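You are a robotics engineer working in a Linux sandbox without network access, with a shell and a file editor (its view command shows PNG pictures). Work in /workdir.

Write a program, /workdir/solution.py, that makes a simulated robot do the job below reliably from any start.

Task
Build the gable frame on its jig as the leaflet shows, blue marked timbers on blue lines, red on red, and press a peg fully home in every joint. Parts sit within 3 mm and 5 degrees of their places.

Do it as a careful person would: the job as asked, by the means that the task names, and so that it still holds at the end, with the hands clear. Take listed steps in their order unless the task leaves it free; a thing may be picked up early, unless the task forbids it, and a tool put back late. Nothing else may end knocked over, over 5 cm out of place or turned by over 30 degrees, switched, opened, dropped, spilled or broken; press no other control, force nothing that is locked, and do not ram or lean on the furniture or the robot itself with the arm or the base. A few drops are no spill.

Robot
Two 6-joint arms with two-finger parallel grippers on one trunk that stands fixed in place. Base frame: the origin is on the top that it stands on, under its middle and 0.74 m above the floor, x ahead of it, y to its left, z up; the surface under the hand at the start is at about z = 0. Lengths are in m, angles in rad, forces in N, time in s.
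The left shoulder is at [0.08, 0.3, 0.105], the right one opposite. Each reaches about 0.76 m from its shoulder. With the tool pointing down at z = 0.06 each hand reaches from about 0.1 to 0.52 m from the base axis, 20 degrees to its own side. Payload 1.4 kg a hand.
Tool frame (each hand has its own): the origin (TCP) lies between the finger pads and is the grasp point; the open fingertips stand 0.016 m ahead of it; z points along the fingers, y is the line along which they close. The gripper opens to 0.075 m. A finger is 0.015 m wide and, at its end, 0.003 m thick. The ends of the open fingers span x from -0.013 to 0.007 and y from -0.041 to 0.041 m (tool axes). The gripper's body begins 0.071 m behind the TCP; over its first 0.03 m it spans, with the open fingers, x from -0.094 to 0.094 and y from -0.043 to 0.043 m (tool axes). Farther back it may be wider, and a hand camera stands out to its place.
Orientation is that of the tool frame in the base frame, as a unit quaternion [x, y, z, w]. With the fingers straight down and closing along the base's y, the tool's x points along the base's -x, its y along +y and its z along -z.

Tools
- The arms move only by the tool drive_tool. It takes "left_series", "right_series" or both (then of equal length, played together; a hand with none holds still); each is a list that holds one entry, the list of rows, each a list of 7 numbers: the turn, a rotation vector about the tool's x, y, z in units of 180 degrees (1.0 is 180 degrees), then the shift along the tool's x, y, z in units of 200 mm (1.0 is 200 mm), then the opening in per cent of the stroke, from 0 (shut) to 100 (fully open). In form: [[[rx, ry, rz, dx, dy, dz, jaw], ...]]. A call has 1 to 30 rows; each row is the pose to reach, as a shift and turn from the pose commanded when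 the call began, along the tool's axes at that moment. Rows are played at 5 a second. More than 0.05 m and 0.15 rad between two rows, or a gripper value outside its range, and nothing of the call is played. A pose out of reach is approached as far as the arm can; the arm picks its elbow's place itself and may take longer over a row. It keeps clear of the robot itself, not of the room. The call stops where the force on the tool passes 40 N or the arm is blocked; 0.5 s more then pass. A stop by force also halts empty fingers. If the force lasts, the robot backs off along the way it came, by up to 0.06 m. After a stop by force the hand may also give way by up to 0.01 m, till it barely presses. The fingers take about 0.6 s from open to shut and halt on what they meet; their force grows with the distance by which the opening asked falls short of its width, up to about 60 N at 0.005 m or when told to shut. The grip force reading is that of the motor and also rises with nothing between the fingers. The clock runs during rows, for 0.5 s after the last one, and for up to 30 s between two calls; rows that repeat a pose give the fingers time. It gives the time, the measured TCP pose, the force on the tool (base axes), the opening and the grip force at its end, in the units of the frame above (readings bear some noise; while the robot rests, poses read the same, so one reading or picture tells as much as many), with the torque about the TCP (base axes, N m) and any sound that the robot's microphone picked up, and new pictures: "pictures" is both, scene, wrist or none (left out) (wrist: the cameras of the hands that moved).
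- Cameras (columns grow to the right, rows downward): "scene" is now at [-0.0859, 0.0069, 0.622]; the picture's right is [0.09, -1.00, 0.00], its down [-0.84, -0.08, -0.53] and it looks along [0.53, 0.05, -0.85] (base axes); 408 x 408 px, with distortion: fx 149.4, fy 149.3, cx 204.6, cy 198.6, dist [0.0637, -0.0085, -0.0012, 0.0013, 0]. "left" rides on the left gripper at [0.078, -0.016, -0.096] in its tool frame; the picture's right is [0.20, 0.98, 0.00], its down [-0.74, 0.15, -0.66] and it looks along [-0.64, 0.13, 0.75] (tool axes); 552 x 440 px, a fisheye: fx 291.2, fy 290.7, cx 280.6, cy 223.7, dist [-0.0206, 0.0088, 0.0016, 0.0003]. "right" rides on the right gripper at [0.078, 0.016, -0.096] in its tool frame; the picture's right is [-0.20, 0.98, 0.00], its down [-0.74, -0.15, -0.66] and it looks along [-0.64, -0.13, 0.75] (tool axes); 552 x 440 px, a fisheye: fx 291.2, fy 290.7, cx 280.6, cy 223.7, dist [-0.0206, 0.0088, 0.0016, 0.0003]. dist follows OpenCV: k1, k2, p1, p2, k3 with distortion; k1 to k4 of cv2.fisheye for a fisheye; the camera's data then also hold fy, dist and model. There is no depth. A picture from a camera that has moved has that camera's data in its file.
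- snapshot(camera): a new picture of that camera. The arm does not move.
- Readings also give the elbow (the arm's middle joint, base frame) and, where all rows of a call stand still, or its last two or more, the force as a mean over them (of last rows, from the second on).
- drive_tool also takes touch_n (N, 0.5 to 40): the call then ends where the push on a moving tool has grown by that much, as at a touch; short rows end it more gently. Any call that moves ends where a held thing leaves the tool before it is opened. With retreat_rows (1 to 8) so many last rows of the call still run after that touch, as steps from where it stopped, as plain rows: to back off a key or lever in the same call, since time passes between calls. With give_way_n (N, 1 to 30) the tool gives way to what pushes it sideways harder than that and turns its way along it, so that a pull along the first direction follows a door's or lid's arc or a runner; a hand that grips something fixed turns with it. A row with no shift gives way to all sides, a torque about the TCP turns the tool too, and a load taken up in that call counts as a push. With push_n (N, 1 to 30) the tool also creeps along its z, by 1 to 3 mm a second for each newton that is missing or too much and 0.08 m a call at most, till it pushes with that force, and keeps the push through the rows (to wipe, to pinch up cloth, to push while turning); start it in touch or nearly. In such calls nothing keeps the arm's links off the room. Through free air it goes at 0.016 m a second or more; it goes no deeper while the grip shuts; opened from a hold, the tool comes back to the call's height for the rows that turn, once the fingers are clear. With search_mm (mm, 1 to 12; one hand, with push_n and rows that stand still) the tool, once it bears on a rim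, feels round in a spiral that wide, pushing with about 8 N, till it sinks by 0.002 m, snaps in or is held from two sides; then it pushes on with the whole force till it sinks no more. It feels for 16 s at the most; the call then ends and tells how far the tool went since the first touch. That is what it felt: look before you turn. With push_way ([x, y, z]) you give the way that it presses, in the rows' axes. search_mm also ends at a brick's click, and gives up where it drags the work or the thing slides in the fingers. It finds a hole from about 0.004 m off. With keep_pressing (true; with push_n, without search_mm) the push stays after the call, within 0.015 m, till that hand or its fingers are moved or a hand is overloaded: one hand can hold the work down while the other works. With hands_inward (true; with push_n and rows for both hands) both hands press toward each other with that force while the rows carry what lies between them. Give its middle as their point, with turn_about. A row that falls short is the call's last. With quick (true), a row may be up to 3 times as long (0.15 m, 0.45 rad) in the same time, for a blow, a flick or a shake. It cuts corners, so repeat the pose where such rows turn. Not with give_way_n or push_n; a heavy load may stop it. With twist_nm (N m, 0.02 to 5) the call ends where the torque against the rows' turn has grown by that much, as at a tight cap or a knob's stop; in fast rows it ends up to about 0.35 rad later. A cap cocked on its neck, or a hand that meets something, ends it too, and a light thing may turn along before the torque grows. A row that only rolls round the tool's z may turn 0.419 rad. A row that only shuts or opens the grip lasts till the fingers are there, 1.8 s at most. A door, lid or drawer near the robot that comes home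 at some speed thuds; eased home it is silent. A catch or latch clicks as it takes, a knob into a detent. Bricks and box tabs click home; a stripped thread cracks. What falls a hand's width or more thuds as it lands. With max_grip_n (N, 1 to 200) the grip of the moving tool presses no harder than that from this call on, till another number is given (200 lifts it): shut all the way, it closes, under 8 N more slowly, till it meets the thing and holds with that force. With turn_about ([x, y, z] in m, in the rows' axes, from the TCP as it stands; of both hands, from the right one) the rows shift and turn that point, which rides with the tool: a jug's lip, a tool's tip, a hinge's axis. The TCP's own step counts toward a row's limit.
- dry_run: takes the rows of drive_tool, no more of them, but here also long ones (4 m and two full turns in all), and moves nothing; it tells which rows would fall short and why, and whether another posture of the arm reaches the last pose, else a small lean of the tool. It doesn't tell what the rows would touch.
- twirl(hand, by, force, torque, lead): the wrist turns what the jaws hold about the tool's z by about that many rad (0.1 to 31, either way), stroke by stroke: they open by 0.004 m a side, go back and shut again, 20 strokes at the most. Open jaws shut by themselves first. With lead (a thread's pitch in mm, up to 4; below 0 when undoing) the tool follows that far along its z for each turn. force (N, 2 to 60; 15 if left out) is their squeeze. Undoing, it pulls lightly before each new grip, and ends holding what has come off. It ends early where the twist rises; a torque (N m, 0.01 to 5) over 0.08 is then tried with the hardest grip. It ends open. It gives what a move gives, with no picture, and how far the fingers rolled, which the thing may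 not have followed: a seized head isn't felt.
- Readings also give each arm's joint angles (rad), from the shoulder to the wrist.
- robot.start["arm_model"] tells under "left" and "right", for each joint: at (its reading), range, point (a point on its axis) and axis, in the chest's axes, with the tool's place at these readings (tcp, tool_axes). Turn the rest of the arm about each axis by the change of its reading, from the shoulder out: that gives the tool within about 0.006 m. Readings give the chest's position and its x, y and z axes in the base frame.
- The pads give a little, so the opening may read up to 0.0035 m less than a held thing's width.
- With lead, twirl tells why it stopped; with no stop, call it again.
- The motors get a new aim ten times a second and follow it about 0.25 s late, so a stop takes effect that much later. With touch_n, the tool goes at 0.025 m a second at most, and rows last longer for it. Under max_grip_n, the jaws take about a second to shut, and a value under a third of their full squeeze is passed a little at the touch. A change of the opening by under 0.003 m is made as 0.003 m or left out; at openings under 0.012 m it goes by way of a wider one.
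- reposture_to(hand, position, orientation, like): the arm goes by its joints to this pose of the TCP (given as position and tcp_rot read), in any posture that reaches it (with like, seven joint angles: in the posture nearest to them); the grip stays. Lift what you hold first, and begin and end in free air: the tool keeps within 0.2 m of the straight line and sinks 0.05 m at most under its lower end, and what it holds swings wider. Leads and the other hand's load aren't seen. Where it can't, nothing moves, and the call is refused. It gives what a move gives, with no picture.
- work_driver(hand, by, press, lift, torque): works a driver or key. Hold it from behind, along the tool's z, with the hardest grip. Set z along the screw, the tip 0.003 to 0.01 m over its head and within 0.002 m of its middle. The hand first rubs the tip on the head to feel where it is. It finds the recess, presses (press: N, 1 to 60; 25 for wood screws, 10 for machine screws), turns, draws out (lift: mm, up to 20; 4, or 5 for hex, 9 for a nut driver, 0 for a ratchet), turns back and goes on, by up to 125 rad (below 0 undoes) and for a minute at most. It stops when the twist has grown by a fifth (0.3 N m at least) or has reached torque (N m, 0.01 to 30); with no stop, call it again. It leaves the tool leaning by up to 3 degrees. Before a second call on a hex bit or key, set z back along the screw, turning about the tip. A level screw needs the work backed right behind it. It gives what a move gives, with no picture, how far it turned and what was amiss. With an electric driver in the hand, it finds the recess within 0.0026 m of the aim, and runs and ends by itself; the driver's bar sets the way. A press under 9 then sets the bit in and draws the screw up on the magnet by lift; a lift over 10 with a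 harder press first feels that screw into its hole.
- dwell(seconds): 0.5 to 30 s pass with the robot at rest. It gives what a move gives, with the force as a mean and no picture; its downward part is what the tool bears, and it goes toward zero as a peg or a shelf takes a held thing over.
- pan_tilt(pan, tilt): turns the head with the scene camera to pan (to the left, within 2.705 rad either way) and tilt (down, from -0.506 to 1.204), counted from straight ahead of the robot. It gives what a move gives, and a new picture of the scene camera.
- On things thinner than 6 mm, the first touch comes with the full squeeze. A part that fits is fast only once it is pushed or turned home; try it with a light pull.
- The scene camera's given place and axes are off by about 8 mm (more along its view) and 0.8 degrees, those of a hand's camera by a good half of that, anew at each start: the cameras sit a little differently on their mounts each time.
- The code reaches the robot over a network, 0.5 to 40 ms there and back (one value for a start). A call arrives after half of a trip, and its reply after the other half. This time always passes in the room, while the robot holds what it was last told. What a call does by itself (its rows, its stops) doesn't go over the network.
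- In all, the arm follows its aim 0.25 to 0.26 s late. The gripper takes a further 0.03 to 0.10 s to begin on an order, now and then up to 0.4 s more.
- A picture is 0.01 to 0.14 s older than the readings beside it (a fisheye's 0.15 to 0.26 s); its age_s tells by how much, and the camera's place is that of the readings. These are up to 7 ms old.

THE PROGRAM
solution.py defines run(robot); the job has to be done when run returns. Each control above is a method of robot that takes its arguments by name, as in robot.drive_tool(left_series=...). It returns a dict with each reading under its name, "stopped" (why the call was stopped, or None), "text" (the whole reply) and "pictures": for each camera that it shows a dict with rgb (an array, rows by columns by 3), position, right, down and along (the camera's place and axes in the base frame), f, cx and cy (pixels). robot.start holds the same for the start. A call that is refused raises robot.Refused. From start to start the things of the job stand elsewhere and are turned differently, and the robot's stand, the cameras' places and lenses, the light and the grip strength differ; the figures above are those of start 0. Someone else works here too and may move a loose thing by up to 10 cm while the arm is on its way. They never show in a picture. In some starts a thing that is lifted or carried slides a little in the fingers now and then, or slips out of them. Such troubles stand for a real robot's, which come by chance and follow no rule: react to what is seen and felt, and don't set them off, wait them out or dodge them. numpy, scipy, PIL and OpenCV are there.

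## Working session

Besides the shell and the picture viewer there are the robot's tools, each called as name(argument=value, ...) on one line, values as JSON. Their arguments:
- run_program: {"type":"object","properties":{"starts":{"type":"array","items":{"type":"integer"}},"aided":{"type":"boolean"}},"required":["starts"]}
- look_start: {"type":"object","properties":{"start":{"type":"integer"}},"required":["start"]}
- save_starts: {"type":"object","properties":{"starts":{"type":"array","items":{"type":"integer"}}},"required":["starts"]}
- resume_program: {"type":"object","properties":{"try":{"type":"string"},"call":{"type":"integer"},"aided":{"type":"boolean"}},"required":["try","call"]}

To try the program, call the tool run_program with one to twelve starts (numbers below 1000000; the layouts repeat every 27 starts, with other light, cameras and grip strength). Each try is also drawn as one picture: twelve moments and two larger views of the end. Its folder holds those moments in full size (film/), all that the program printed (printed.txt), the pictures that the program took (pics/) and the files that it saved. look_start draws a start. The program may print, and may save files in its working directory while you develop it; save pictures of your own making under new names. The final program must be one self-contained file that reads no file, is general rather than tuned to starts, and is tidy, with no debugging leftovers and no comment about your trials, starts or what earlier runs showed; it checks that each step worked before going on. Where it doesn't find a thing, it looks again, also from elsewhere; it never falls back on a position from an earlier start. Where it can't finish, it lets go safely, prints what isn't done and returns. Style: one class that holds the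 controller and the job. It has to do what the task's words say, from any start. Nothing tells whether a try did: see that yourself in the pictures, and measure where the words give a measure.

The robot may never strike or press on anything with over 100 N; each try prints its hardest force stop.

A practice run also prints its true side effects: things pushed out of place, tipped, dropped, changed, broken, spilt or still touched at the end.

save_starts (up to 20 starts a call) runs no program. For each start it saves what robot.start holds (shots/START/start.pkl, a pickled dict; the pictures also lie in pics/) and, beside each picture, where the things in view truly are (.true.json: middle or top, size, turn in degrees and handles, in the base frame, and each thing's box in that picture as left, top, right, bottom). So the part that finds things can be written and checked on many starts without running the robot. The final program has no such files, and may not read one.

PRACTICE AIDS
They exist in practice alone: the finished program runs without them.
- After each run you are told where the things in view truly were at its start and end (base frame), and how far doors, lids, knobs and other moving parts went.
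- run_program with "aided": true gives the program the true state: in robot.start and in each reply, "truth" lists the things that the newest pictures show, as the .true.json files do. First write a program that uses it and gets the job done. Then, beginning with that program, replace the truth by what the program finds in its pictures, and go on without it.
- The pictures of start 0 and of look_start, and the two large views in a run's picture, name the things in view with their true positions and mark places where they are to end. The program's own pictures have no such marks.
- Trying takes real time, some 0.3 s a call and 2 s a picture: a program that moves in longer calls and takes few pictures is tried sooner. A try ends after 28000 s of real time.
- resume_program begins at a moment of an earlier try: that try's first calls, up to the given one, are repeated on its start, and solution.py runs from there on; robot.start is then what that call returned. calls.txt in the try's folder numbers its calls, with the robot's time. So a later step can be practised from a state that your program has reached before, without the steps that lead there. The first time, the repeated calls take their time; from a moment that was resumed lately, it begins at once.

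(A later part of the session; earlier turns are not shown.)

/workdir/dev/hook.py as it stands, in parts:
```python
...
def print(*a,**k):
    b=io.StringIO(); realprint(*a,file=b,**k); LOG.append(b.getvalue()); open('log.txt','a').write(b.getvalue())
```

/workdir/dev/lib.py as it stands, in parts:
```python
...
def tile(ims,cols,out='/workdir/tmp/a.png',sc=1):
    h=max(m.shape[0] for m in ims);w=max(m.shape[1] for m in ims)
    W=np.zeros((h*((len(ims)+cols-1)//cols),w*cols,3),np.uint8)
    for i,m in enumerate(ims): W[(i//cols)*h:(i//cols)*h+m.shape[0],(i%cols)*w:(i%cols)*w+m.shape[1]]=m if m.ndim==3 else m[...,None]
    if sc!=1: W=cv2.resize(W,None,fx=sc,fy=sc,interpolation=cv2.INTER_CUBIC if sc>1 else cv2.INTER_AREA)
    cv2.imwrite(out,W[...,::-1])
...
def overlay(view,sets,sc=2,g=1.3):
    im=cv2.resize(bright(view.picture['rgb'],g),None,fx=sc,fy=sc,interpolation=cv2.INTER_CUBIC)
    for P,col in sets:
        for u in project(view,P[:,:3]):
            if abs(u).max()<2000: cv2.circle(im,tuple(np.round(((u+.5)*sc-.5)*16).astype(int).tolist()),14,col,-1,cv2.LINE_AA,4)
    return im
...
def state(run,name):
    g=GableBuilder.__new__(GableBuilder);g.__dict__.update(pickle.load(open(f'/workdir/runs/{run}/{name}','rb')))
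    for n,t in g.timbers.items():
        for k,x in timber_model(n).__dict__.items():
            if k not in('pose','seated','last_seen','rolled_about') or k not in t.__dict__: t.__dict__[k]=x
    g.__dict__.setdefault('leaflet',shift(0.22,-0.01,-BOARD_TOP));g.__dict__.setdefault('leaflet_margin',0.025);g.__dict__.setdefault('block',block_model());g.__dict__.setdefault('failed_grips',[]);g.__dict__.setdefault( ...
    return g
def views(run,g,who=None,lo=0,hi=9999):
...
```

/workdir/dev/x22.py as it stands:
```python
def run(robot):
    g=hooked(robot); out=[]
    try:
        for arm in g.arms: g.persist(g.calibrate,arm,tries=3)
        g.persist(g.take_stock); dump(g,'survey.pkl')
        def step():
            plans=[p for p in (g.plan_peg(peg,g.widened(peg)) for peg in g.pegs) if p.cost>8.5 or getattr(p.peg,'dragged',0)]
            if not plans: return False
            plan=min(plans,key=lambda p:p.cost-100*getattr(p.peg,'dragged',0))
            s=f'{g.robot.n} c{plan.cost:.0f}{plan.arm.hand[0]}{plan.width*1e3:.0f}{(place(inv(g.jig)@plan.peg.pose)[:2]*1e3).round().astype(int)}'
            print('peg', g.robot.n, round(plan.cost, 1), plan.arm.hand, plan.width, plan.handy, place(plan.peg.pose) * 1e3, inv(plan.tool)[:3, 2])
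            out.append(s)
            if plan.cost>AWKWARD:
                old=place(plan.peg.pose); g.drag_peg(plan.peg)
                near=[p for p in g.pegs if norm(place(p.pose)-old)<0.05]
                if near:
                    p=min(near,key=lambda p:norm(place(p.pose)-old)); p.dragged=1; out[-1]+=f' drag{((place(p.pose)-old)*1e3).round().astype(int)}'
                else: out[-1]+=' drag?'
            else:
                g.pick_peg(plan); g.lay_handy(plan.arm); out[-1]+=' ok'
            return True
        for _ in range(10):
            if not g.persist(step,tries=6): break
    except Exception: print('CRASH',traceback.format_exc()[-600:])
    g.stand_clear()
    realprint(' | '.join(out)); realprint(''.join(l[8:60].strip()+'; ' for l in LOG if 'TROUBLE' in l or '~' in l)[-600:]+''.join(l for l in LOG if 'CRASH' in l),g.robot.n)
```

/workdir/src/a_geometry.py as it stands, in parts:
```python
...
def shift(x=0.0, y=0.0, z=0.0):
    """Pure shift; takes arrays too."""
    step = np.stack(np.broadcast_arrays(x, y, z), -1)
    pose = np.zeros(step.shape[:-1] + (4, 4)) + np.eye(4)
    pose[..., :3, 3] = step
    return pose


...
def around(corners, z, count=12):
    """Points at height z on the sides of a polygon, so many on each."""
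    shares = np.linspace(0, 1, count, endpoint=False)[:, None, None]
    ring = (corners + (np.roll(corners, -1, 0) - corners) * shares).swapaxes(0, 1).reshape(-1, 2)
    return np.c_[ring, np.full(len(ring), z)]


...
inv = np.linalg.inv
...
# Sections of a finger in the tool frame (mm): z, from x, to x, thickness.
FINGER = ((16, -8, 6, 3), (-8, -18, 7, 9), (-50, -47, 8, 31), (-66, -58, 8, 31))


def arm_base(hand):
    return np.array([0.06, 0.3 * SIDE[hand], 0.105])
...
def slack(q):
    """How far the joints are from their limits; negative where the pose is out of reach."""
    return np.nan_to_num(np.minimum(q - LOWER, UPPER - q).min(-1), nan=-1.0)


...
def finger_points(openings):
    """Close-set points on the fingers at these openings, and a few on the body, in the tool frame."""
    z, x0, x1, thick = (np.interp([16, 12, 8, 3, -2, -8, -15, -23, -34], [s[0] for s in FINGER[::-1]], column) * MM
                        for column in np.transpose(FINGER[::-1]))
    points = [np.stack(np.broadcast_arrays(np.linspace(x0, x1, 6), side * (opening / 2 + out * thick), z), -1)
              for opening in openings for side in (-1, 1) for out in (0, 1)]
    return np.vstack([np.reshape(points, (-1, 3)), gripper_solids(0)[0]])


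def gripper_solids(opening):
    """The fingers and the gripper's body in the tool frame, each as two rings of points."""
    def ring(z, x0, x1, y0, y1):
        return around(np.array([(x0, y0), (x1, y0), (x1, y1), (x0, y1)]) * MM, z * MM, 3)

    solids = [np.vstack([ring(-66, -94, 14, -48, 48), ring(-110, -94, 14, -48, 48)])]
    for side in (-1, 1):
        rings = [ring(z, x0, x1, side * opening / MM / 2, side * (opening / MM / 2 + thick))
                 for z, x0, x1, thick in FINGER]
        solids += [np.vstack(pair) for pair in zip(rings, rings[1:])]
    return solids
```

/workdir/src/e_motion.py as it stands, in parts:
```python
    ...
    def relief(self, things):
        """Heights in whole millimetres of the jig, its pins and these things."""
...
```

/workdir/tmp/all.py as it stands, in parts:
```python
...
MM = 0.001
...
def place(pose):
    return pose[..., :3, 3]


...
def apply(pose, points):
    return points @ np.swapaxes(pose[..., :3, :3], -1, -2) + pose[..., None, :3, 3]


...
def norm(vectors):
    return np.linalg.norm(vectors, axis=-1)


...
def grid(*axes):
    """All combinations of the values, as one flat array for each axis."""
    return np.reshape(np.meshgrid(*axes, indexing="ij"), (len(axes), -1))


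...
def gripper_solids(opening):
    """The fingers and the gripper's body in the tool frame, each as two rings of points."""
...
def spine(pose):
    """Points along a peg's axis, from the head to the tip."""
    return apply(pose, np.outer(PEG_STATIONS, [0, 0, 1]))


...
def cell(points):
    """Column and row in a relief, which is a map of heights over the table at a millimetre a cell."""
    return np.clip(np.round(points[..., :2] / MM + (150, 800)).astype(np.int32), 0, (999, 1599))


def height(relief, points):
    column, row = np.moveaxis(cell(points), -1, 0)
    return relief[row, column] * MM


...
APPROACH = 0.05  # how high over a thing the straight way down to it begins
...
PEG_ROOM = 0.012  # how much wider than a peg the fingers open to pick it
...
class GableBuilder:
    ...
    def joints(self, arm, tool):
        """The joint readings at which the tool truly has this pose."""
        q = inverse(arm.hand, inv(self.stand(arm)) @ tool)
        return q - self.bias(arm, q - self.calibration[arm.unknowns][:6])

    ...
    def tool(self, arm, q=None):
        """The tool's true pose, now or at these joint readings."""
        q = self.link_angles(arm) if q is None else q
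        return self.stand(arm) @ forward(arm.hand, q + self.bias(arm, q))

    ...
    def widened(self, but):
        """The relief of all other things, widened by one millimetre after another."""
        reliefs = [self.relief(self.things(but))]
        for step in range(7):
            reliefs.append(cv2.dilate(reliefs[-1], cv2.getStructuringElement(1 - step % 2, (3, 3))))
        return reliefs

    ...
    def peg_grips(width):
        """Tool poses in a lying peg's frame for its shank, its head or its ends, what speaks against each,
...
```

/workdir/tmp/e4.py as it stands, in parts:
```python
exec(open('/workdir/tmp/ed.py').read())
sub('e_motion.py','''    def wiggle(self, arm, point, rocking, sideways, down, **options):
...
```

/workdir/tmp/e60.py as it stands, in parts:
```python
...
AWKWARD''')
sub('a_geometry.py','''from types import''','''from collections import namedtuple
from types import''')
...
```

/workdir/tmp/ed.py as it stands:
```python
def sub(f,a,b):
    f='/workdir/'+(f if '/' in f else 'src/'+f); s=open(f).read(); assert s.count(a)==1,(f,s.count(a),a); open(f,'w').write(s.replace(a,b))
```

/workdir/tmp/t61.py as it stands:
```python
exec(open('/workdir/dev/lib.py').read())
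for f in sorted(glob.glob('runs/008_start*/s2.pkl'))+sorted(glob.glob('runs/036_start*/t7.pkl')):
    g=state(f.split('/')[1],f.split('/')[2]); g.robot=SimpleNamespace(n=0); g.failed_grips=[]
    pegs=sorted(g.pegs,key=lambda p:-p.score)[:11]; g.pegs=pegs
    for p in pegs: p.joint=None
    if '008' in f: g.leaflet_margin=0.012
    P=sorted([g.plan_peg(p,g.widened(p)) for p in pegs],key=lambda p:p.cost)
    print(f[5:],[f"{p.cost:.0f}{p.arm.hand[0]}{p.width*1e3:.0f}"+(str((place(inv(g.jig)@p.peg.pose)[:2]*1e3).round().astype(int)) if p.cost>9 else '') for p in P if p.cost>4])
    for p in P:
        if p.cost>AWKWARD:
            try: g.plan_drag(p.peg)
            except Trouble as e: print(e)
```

```bash
cd /workdir; cat > tmp/t62.py <<'E'
exec(open('/workdir/dev/lib.py').read())
ims=[]
for spec in sys.argv[1:]:
    run,ns=spec.split(':');g=state(run,'survey.pkl')
    for n in map(int,ns.split(',')):
      for v in views(run,g,None,n,n):
        im=overlay(v,[],1,1.5);cv2.putText(im,f'{run[9:]}:{v.n} {v.hand[0]}',(5,20),0,.7,(255,255,0),2);ims.append(im)
tile(ims,3)
E
for s in 6 4 8; do ls runs/037_start$s/v | tr -d '.pkl' | awk '$1>98 && $1<130' | tr '\n' ' '; echo; done
```

```text
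0102 0103 0115 0116 0126 0127 
0103 0104 0116 0121 0122 0127 
0101 0102 0113 0117 0118 0123 
```

```bash
cd /workdir; python3 tmp/t62.py 037_start6:102,103,116 037_start4:103,104,116 037_start8:102,113,118
```

```text
(no output)
```

View /workdir/tmp/a.png

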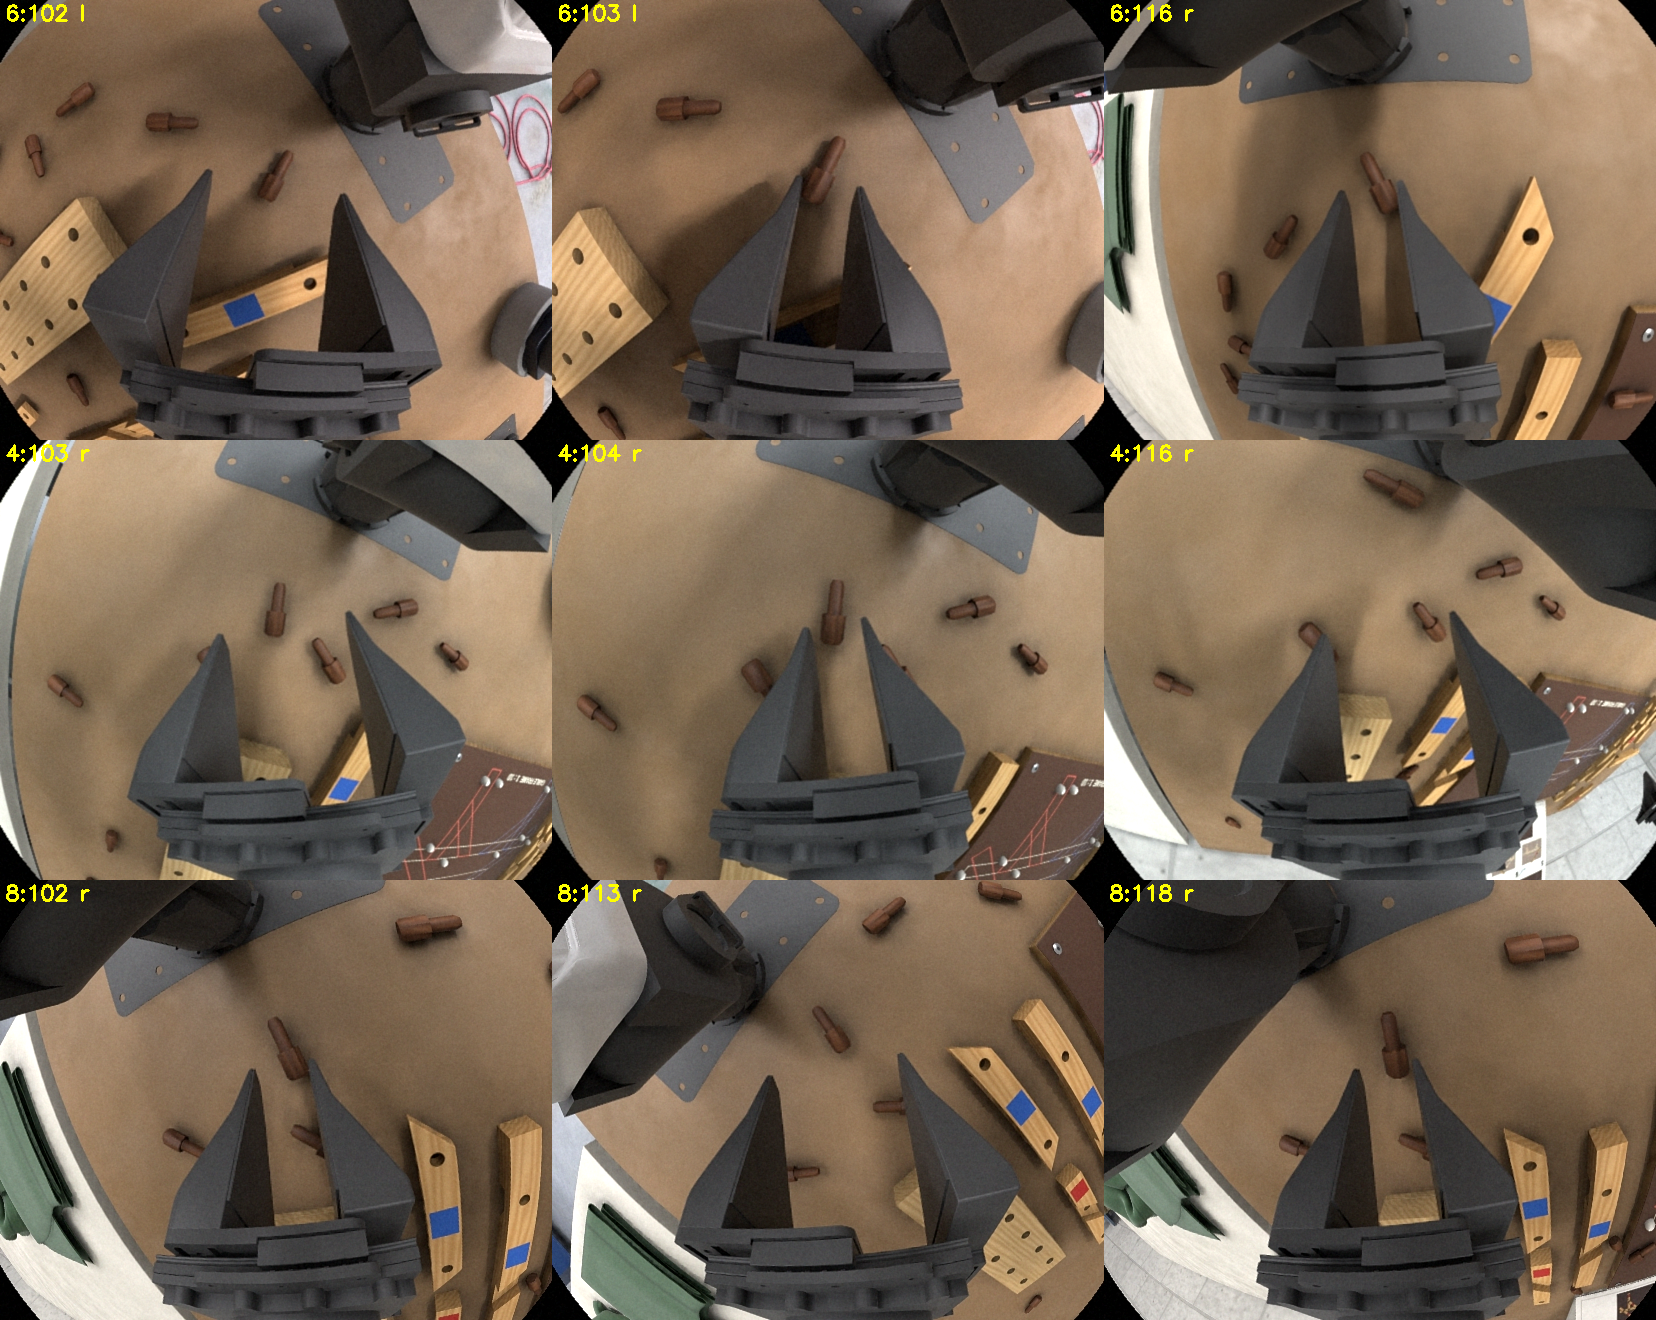

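```bash
cd /workdir; cat > tmp/t63.py <<'E'
exec(open('/workdir/dev/lib.py').read())
for run,n in [('037_start6',109),('037_start6',122),('037_start4',111),('037_start8',108),('036_start13',614),('036_start3',595),('037_start14',95)]:
    g=state(run,f'trouble{n}.pkl'); tool=g.failed_grips[-1]; R=g.relief([*g.timbers.values(),g.block]+[p for p in g.pegs if norm(place(p.pose)-place(tool))>0.03])
    x,y=grid(np.arange(-94,15,3),np.arange(-48,49,3)); P=np.c_[x,y,0*x-66]*MM
    W=apply(tool,P); c=W[:,2]-height(R,W); i=c.argmin()
    F=apply(tool,np.vstack(gripper_solids(0.025)[1:])); cf=(F[:,2]-height(R,F))
    print(run,n,'body clear',round(c[i]*1e3,1),P[i]*1e3,'h',height(R,W)[i],'low',W[:,2].min().round(3),'fingers',np.sort(cf)[[0,10,20,30]].round(3),tool[:3,2],tool[2,:2])
E
python3 tmp/t63.py
```

```text
037_start6 109 body clear 4.7 [-85. -48. -66.] h 0.02 low 0.02 fingers [0.001 0.003 0.008 0.015] [-0.383 -0.415 -0.825] [0.565 0.   ]
037_start6 122 body clear -1.9 [-94.  21. -66.] h 0.02 low 0.013 fingers [0.001 0.006 0.009 0.014] [-0.52  -0.275 -0.809] [ 0.553 -0.199]
037_start4 111 body clear 2.7 [-94. -48. -66.] h 0.027 low 0.03 fingers [0.001 0.006 0.012 0.018] [-0.463 -0.081 -0.882] [0.426 0.199]
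037_start8 108 body clear 6.7 [-94.  33. -66.] h 0.026000000000000002 low 0.03 fingers [0.001 0.006 0.012 0.018] [-0.463 -0.083 -0.882] [ 0.426 -0.199]
036_start13 614 body clear 1.6 [-94. -27. -66.] h 0.027 low 0.02 fingers [-0.     0.006  0.014  0.017] [-0.484  0.279 -0.829] [0.401 0.389]
036_start3 595 body clear 7.3 [-94. -30. -66.] h 0.026000000000000002 low 0.03 fingers [0.001 0.006 0.012 0.017] [-0.468  0.051 -0.882] [0.426 0.199]
037_start14 95 body clear 8.6 [-94.  42. -66.] h 0.011 low 0.02 fingers [0.001 0.003 0.008 0.015] [ 0.008  0.565 -0.825] [ 0.565 -0.   ]
```

```bash
cd /workdir
cat > tmp/e5.py <<'E'
exec(open('/workdir/tmp/ed.py').read())
sub('a_geometry.py','''FINGER = ((16, -8, 6, 3), (-8, -18, 7, 9), (-50, -47, 8, 31), (-66, -58, 8, 31))
''','''FINGER = ((16, -8, 6, 3), (-8, -18, 7, 9), (-50, -47, 8, 31), (-66, -58, 8, 31))
# The gripper's body: its outline in the tool's x and z, and half its width.
BODY, BODY_HALF = np.array([(14, -66), (-96, -53), (-96, -110), (14, -110)]) * MM, 48 * MM
''')
sub('a_geometry.py','''    """Close-set points on the fingers at these openings, and a few on the body, in the tool frame."""''','''    """Close-set points on the fingers at these openings and on the body's underside, in the tool frame."""''')
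sub('a_geometry.py','''    return np.vstack([np.reshape(points, (-1, 3)), gripper_solids(0)[0]])
''','''    underside = [around(BODY, y, 7)[:8, [X, Z, Y]] for y in np.linspace(-BODY_HALF, BODY_HALF, 9)]
    return np.vstack([np.reshape(points, (-1, 3)), *underside])
''')
sub('a_geometry.py','''    solids = [np.vstack([ring(-66, -94, 14, -48, 48), ring(-110, -94, 14, -48, 48)])]
''','''    solids = [np.vstack([around(BODY, y, 3)[:, [X, Z, Y]] for y in (-BODY_HALF, BODY_HALF)])]
''')
E
python3 tmp/e5.py; python3 tmp/t61.py 2>&1 | cut -c1-200; cat > tmp/t64.py <<'E'
exec(open('/workdir/dev/lib.py').read())
g=state('036_start14','t7.pkl'); g.failed_grips=[]
peg=min(g.pegs,key=lambda p:norm(place(inv(g.jig)@p.pose)[:2]-(0.197,-0.144))); R=g.widened(peg)
print(spine(inv(g.jig)@peg.pose)[[0,-1]]*1e3, place(g.leaflet))
for w in (0.008,0.013,0.035):
  tools,costs,handy=g.peg_grips(w)
  for arm in g.arms:
    T=peg.pose@tools
    free = np.minimum(slack(g.joints(arm, T)), slack(g.joints(arm, shift(z=APPROACH) @ T)))
    points = apply(T, np.vstack([finger_points([w,w+PEG_ROOM]), place(arm.mount) + (0.02, 0, 0.01)]))
    column, row = np.moveaxis(cell(points), -1, 0)
    margin = sum((relief[row, column] * MM < points[..., 2] + MM).all(-1) for relief in R) - 1.0
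    room=(g.room(points)+8*MM)/MM
    print(w,arm.hand,len(T),(free>0.03).sum(),(margin>0).sum(),(room>0).sum(),((free>0.03)&(room>0)).sum(),((margin>0)&(room>0)).sum())
E
python3 tmp/t64.py
```

```text
008_start0/s2.pkl ['8r13', '8r35']
008_start11/s2.pkl ['6r8', '7r13', '7r8', '9r8[ 179 -216]', '35r35[ 299 -266]']
drag 0 46.113914941922516 [array([-0.022, -0.012,  0.   ])] [0.829 0.556 0.06 ] [100.  100.  100.  100.  100.  100.   16.6   9.2   9.6  16.9 100.  100. ]
008_start12/s2.pkl ['8r8']
008_start13/s2.pkl ['6r13', '7r8', '14r35[ -11 -211]', '17r35[-208 -406]']
drag 0 41.44558820289831 [array([ 0.022, -0.013,  0.   ])] [ 0.882  0.181 -0.434] [ 7.8  9.6 14.3 21.4 30.5 31.6 30.6 23.4 11.4  6.5  6.7  6.7]
008_start2/s2.pkl ['7l13', '16l13[-183 -147]']
008_start3/s2.pkl ['7r13', '12r35[ 212 -134]', '16r13[-169 -422]']
008_start4/s2.pkl ['7r13', '7r13', '8r13', '9r13', '12r13[-200 -404]', '13r13[ 178 -215]', '22r13[-234 -323]']
drag 0 44.35001651075187 [array([0.022, 0.012, 0.   ])] [ 0.829 -0.351  0.435] [ 10.1   8.4   9.8  15.2  15.2  22.5  34.1 100.  100.   25.3  15.8  17.1]
008_start5/s2.pkl ['9r13', '10r8[-253  -79]', '10r35[  73 -217]', '14r8[-212 -337]']
008_start6/s2.pkl ['4r8', '6r13', '8r13', '13l13[-216 -361]']
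008_start7/s2.pkl ['6r13', '6r13', '7r13', '8r8', '13r35[ -72 -344]', '13r35[-112 -213]']
008_start8/s2.pkl ['6r8', '6r8', '6r13', '7r8', '7r13', '12r13[-208 -367]', '15r13[  45 -215]']
036_start11/t7.pkl ['6r8', '7r13', '7r8', '7r8', '20r35[ 300 -268]']
drag 0 46.60132743649898 [array([-0.013, -0.022,  0.   ])] [0.825 0.565 0.   ] [100.  100.  100.  100.  100.  100.   16.5   9.3   9.5  17.9 100.  100. ]
036_start13/t7.pkl ['6r13', '7r8', '14r35[ -11 -212]', '16r35[-208 -406]']
drag 0 40.46849090456402 [array([ 0.022, -0.013,  0.   ])] [ 0.882  0.181 -0.434] [ 7.5  9.3 13.9 20.6 24.1 31.7 32.1 22.2 13.1  8.2  6.2  6.1]
036_start14/t7.pkl ['7r13', '7r8', '28r35[ 148 -214]', 'infr8[ 197 -144]']
drag 0 15.655092818427772 [array([-0.013, -0.022,  0.   ])] [ 0.969 -0.196 -0.149] [15.6 27.5  6.8  1.1  1.2  1.2  7. ]
drag 0 34.305870608421486 [array([ 0.013, -0.022,  0.   ])] [ 0.882  0.179 -0.435] [  6.3 100.  100.    7.9]
036_start2/t7.pkl ['7l13', '15l13[-182 -147]']
036_start3/t7.pkl ['8r13', '9r13[ 213 -133]', '15r13[-170 -422]']
036_start7/t7.pkl ['6r13', '7r13', '7r13', '7r8', '12r35[-112 -213]', '13r35[ -70 -344]']
[[ 202.162 -128.824   -5.5  ]
 [ 191.614 -160.093   -5.5  ]] [ 0.225  0.    -0.012]
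0.008 left 72 0 1 49 0 0
0.008 right 72 4 1 46 4 0
0.013 left 216 2 4 127 0 0
0.013 right 216 16 4 118 16 0
0.035 left 414 0 31 146 0 0
0.035 right 414 27 31 169 27 0
```

```bash
cd /workdir; wc -l src/*.py; ls dev tmp runs | head -200
```

```text
   234 src/a_geometry.py
   187 src/b_parts.py
   381 src/c_vision.py
   159 src/d_control.py
   237 src/e_motion.py
   233 src/f_survey.py
   152 src/g_grasp.py
   200 src/h_timbers.py
   326 src/i_pegs.py
    40 src/j_job.py
  2149 total
dev:
base0.py
base1.py
build.sh
cal1.py
cal2.py
cam.py
e1.py
e2.py
e3.py
e4.py
fake.py
fit5.py
hook.py
jigfit.py
kin.py
lib.py
mont.py
plog.py
truth.py
x1.py
x10.py
x11.py
x12.py
x13.py
x2.py
x20.py
x21.py
x22.py
x3.py
x4.py
x5.py
x6.py
x7.py
x8.py
x9.py

runs:
002_start1
003_start0
004_start0
005_start0
005_start1
005_start2
005_start3
006_start0
006_start2
007_start0
008_start0
008_start1
008_start11
008_start12
008_start13
008_start2
008_start3
008_start4
008_start5
008_start6
008_start7
008_start8
009_start0
010_start0
011_start0
012_start0
013_start0
014_start0
014_start3
014_start5
014_start7
015_start0
015_start11
015_start13
015_start2
015_start5
015_start7
016_start0
017_start2
018_start5
019_start2
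020_start5
021_start2
022_start5
023_start2
024_start2
025_start5
026_start5
027_start5
028_start5
029_start5
030_start5
031_start5
032_start5
033_start11
033_start13
033_start14
033_start2
033_start3
033_start7
034_start3
035_start3
036_start11
036_start13
036_start14
036_start2
036_start3
036_start7
037_start11
037_start13
037_start14
037_start4
037_start5
037_start6
037_start7
037_start8

tmp:
a.png
all.py
b.png
cal004.pkl
e1.py
e2.py
e3.py
e4.py
e5.py
e60.py
e61.py
e62.py
e63.py
e64.py
ed.py
entries.pkl
fake
fits.pkl
fix.py
jig004.pkl
jig005_0.pkl
jig005_1.pkl
jig005_2.pkl
jig005_3.pkl
sight0.pkl
sight1.pkl
sight2.pkl
sight3.pkl
t1.py
t10.py
t11.py
t12.py
t13.py
t14.py
t15.py
t16.py
t17.py
t18.py
t19.py
t2.py
t20.py
t21.py
t22.py
t23.py
t24.py
t25.py
t26.py
t27.py
t28.py
t29.py
t3.py
t30.py
t31.py
t32.py
t33.py
t34.py
t35.py
t36.py
t37.py
t4.py
t40.py
t41.py
t42.py
t43.py
t44.py
t45.py
t46.py
t47.py
t48.py
t49.py
t5.py
t50.py
t51.py
t52.py
t53.py
t54.py
t55.py
t56.py
t57.py
t58.py
t59.py
t6.py
t60.py
t61.py
```

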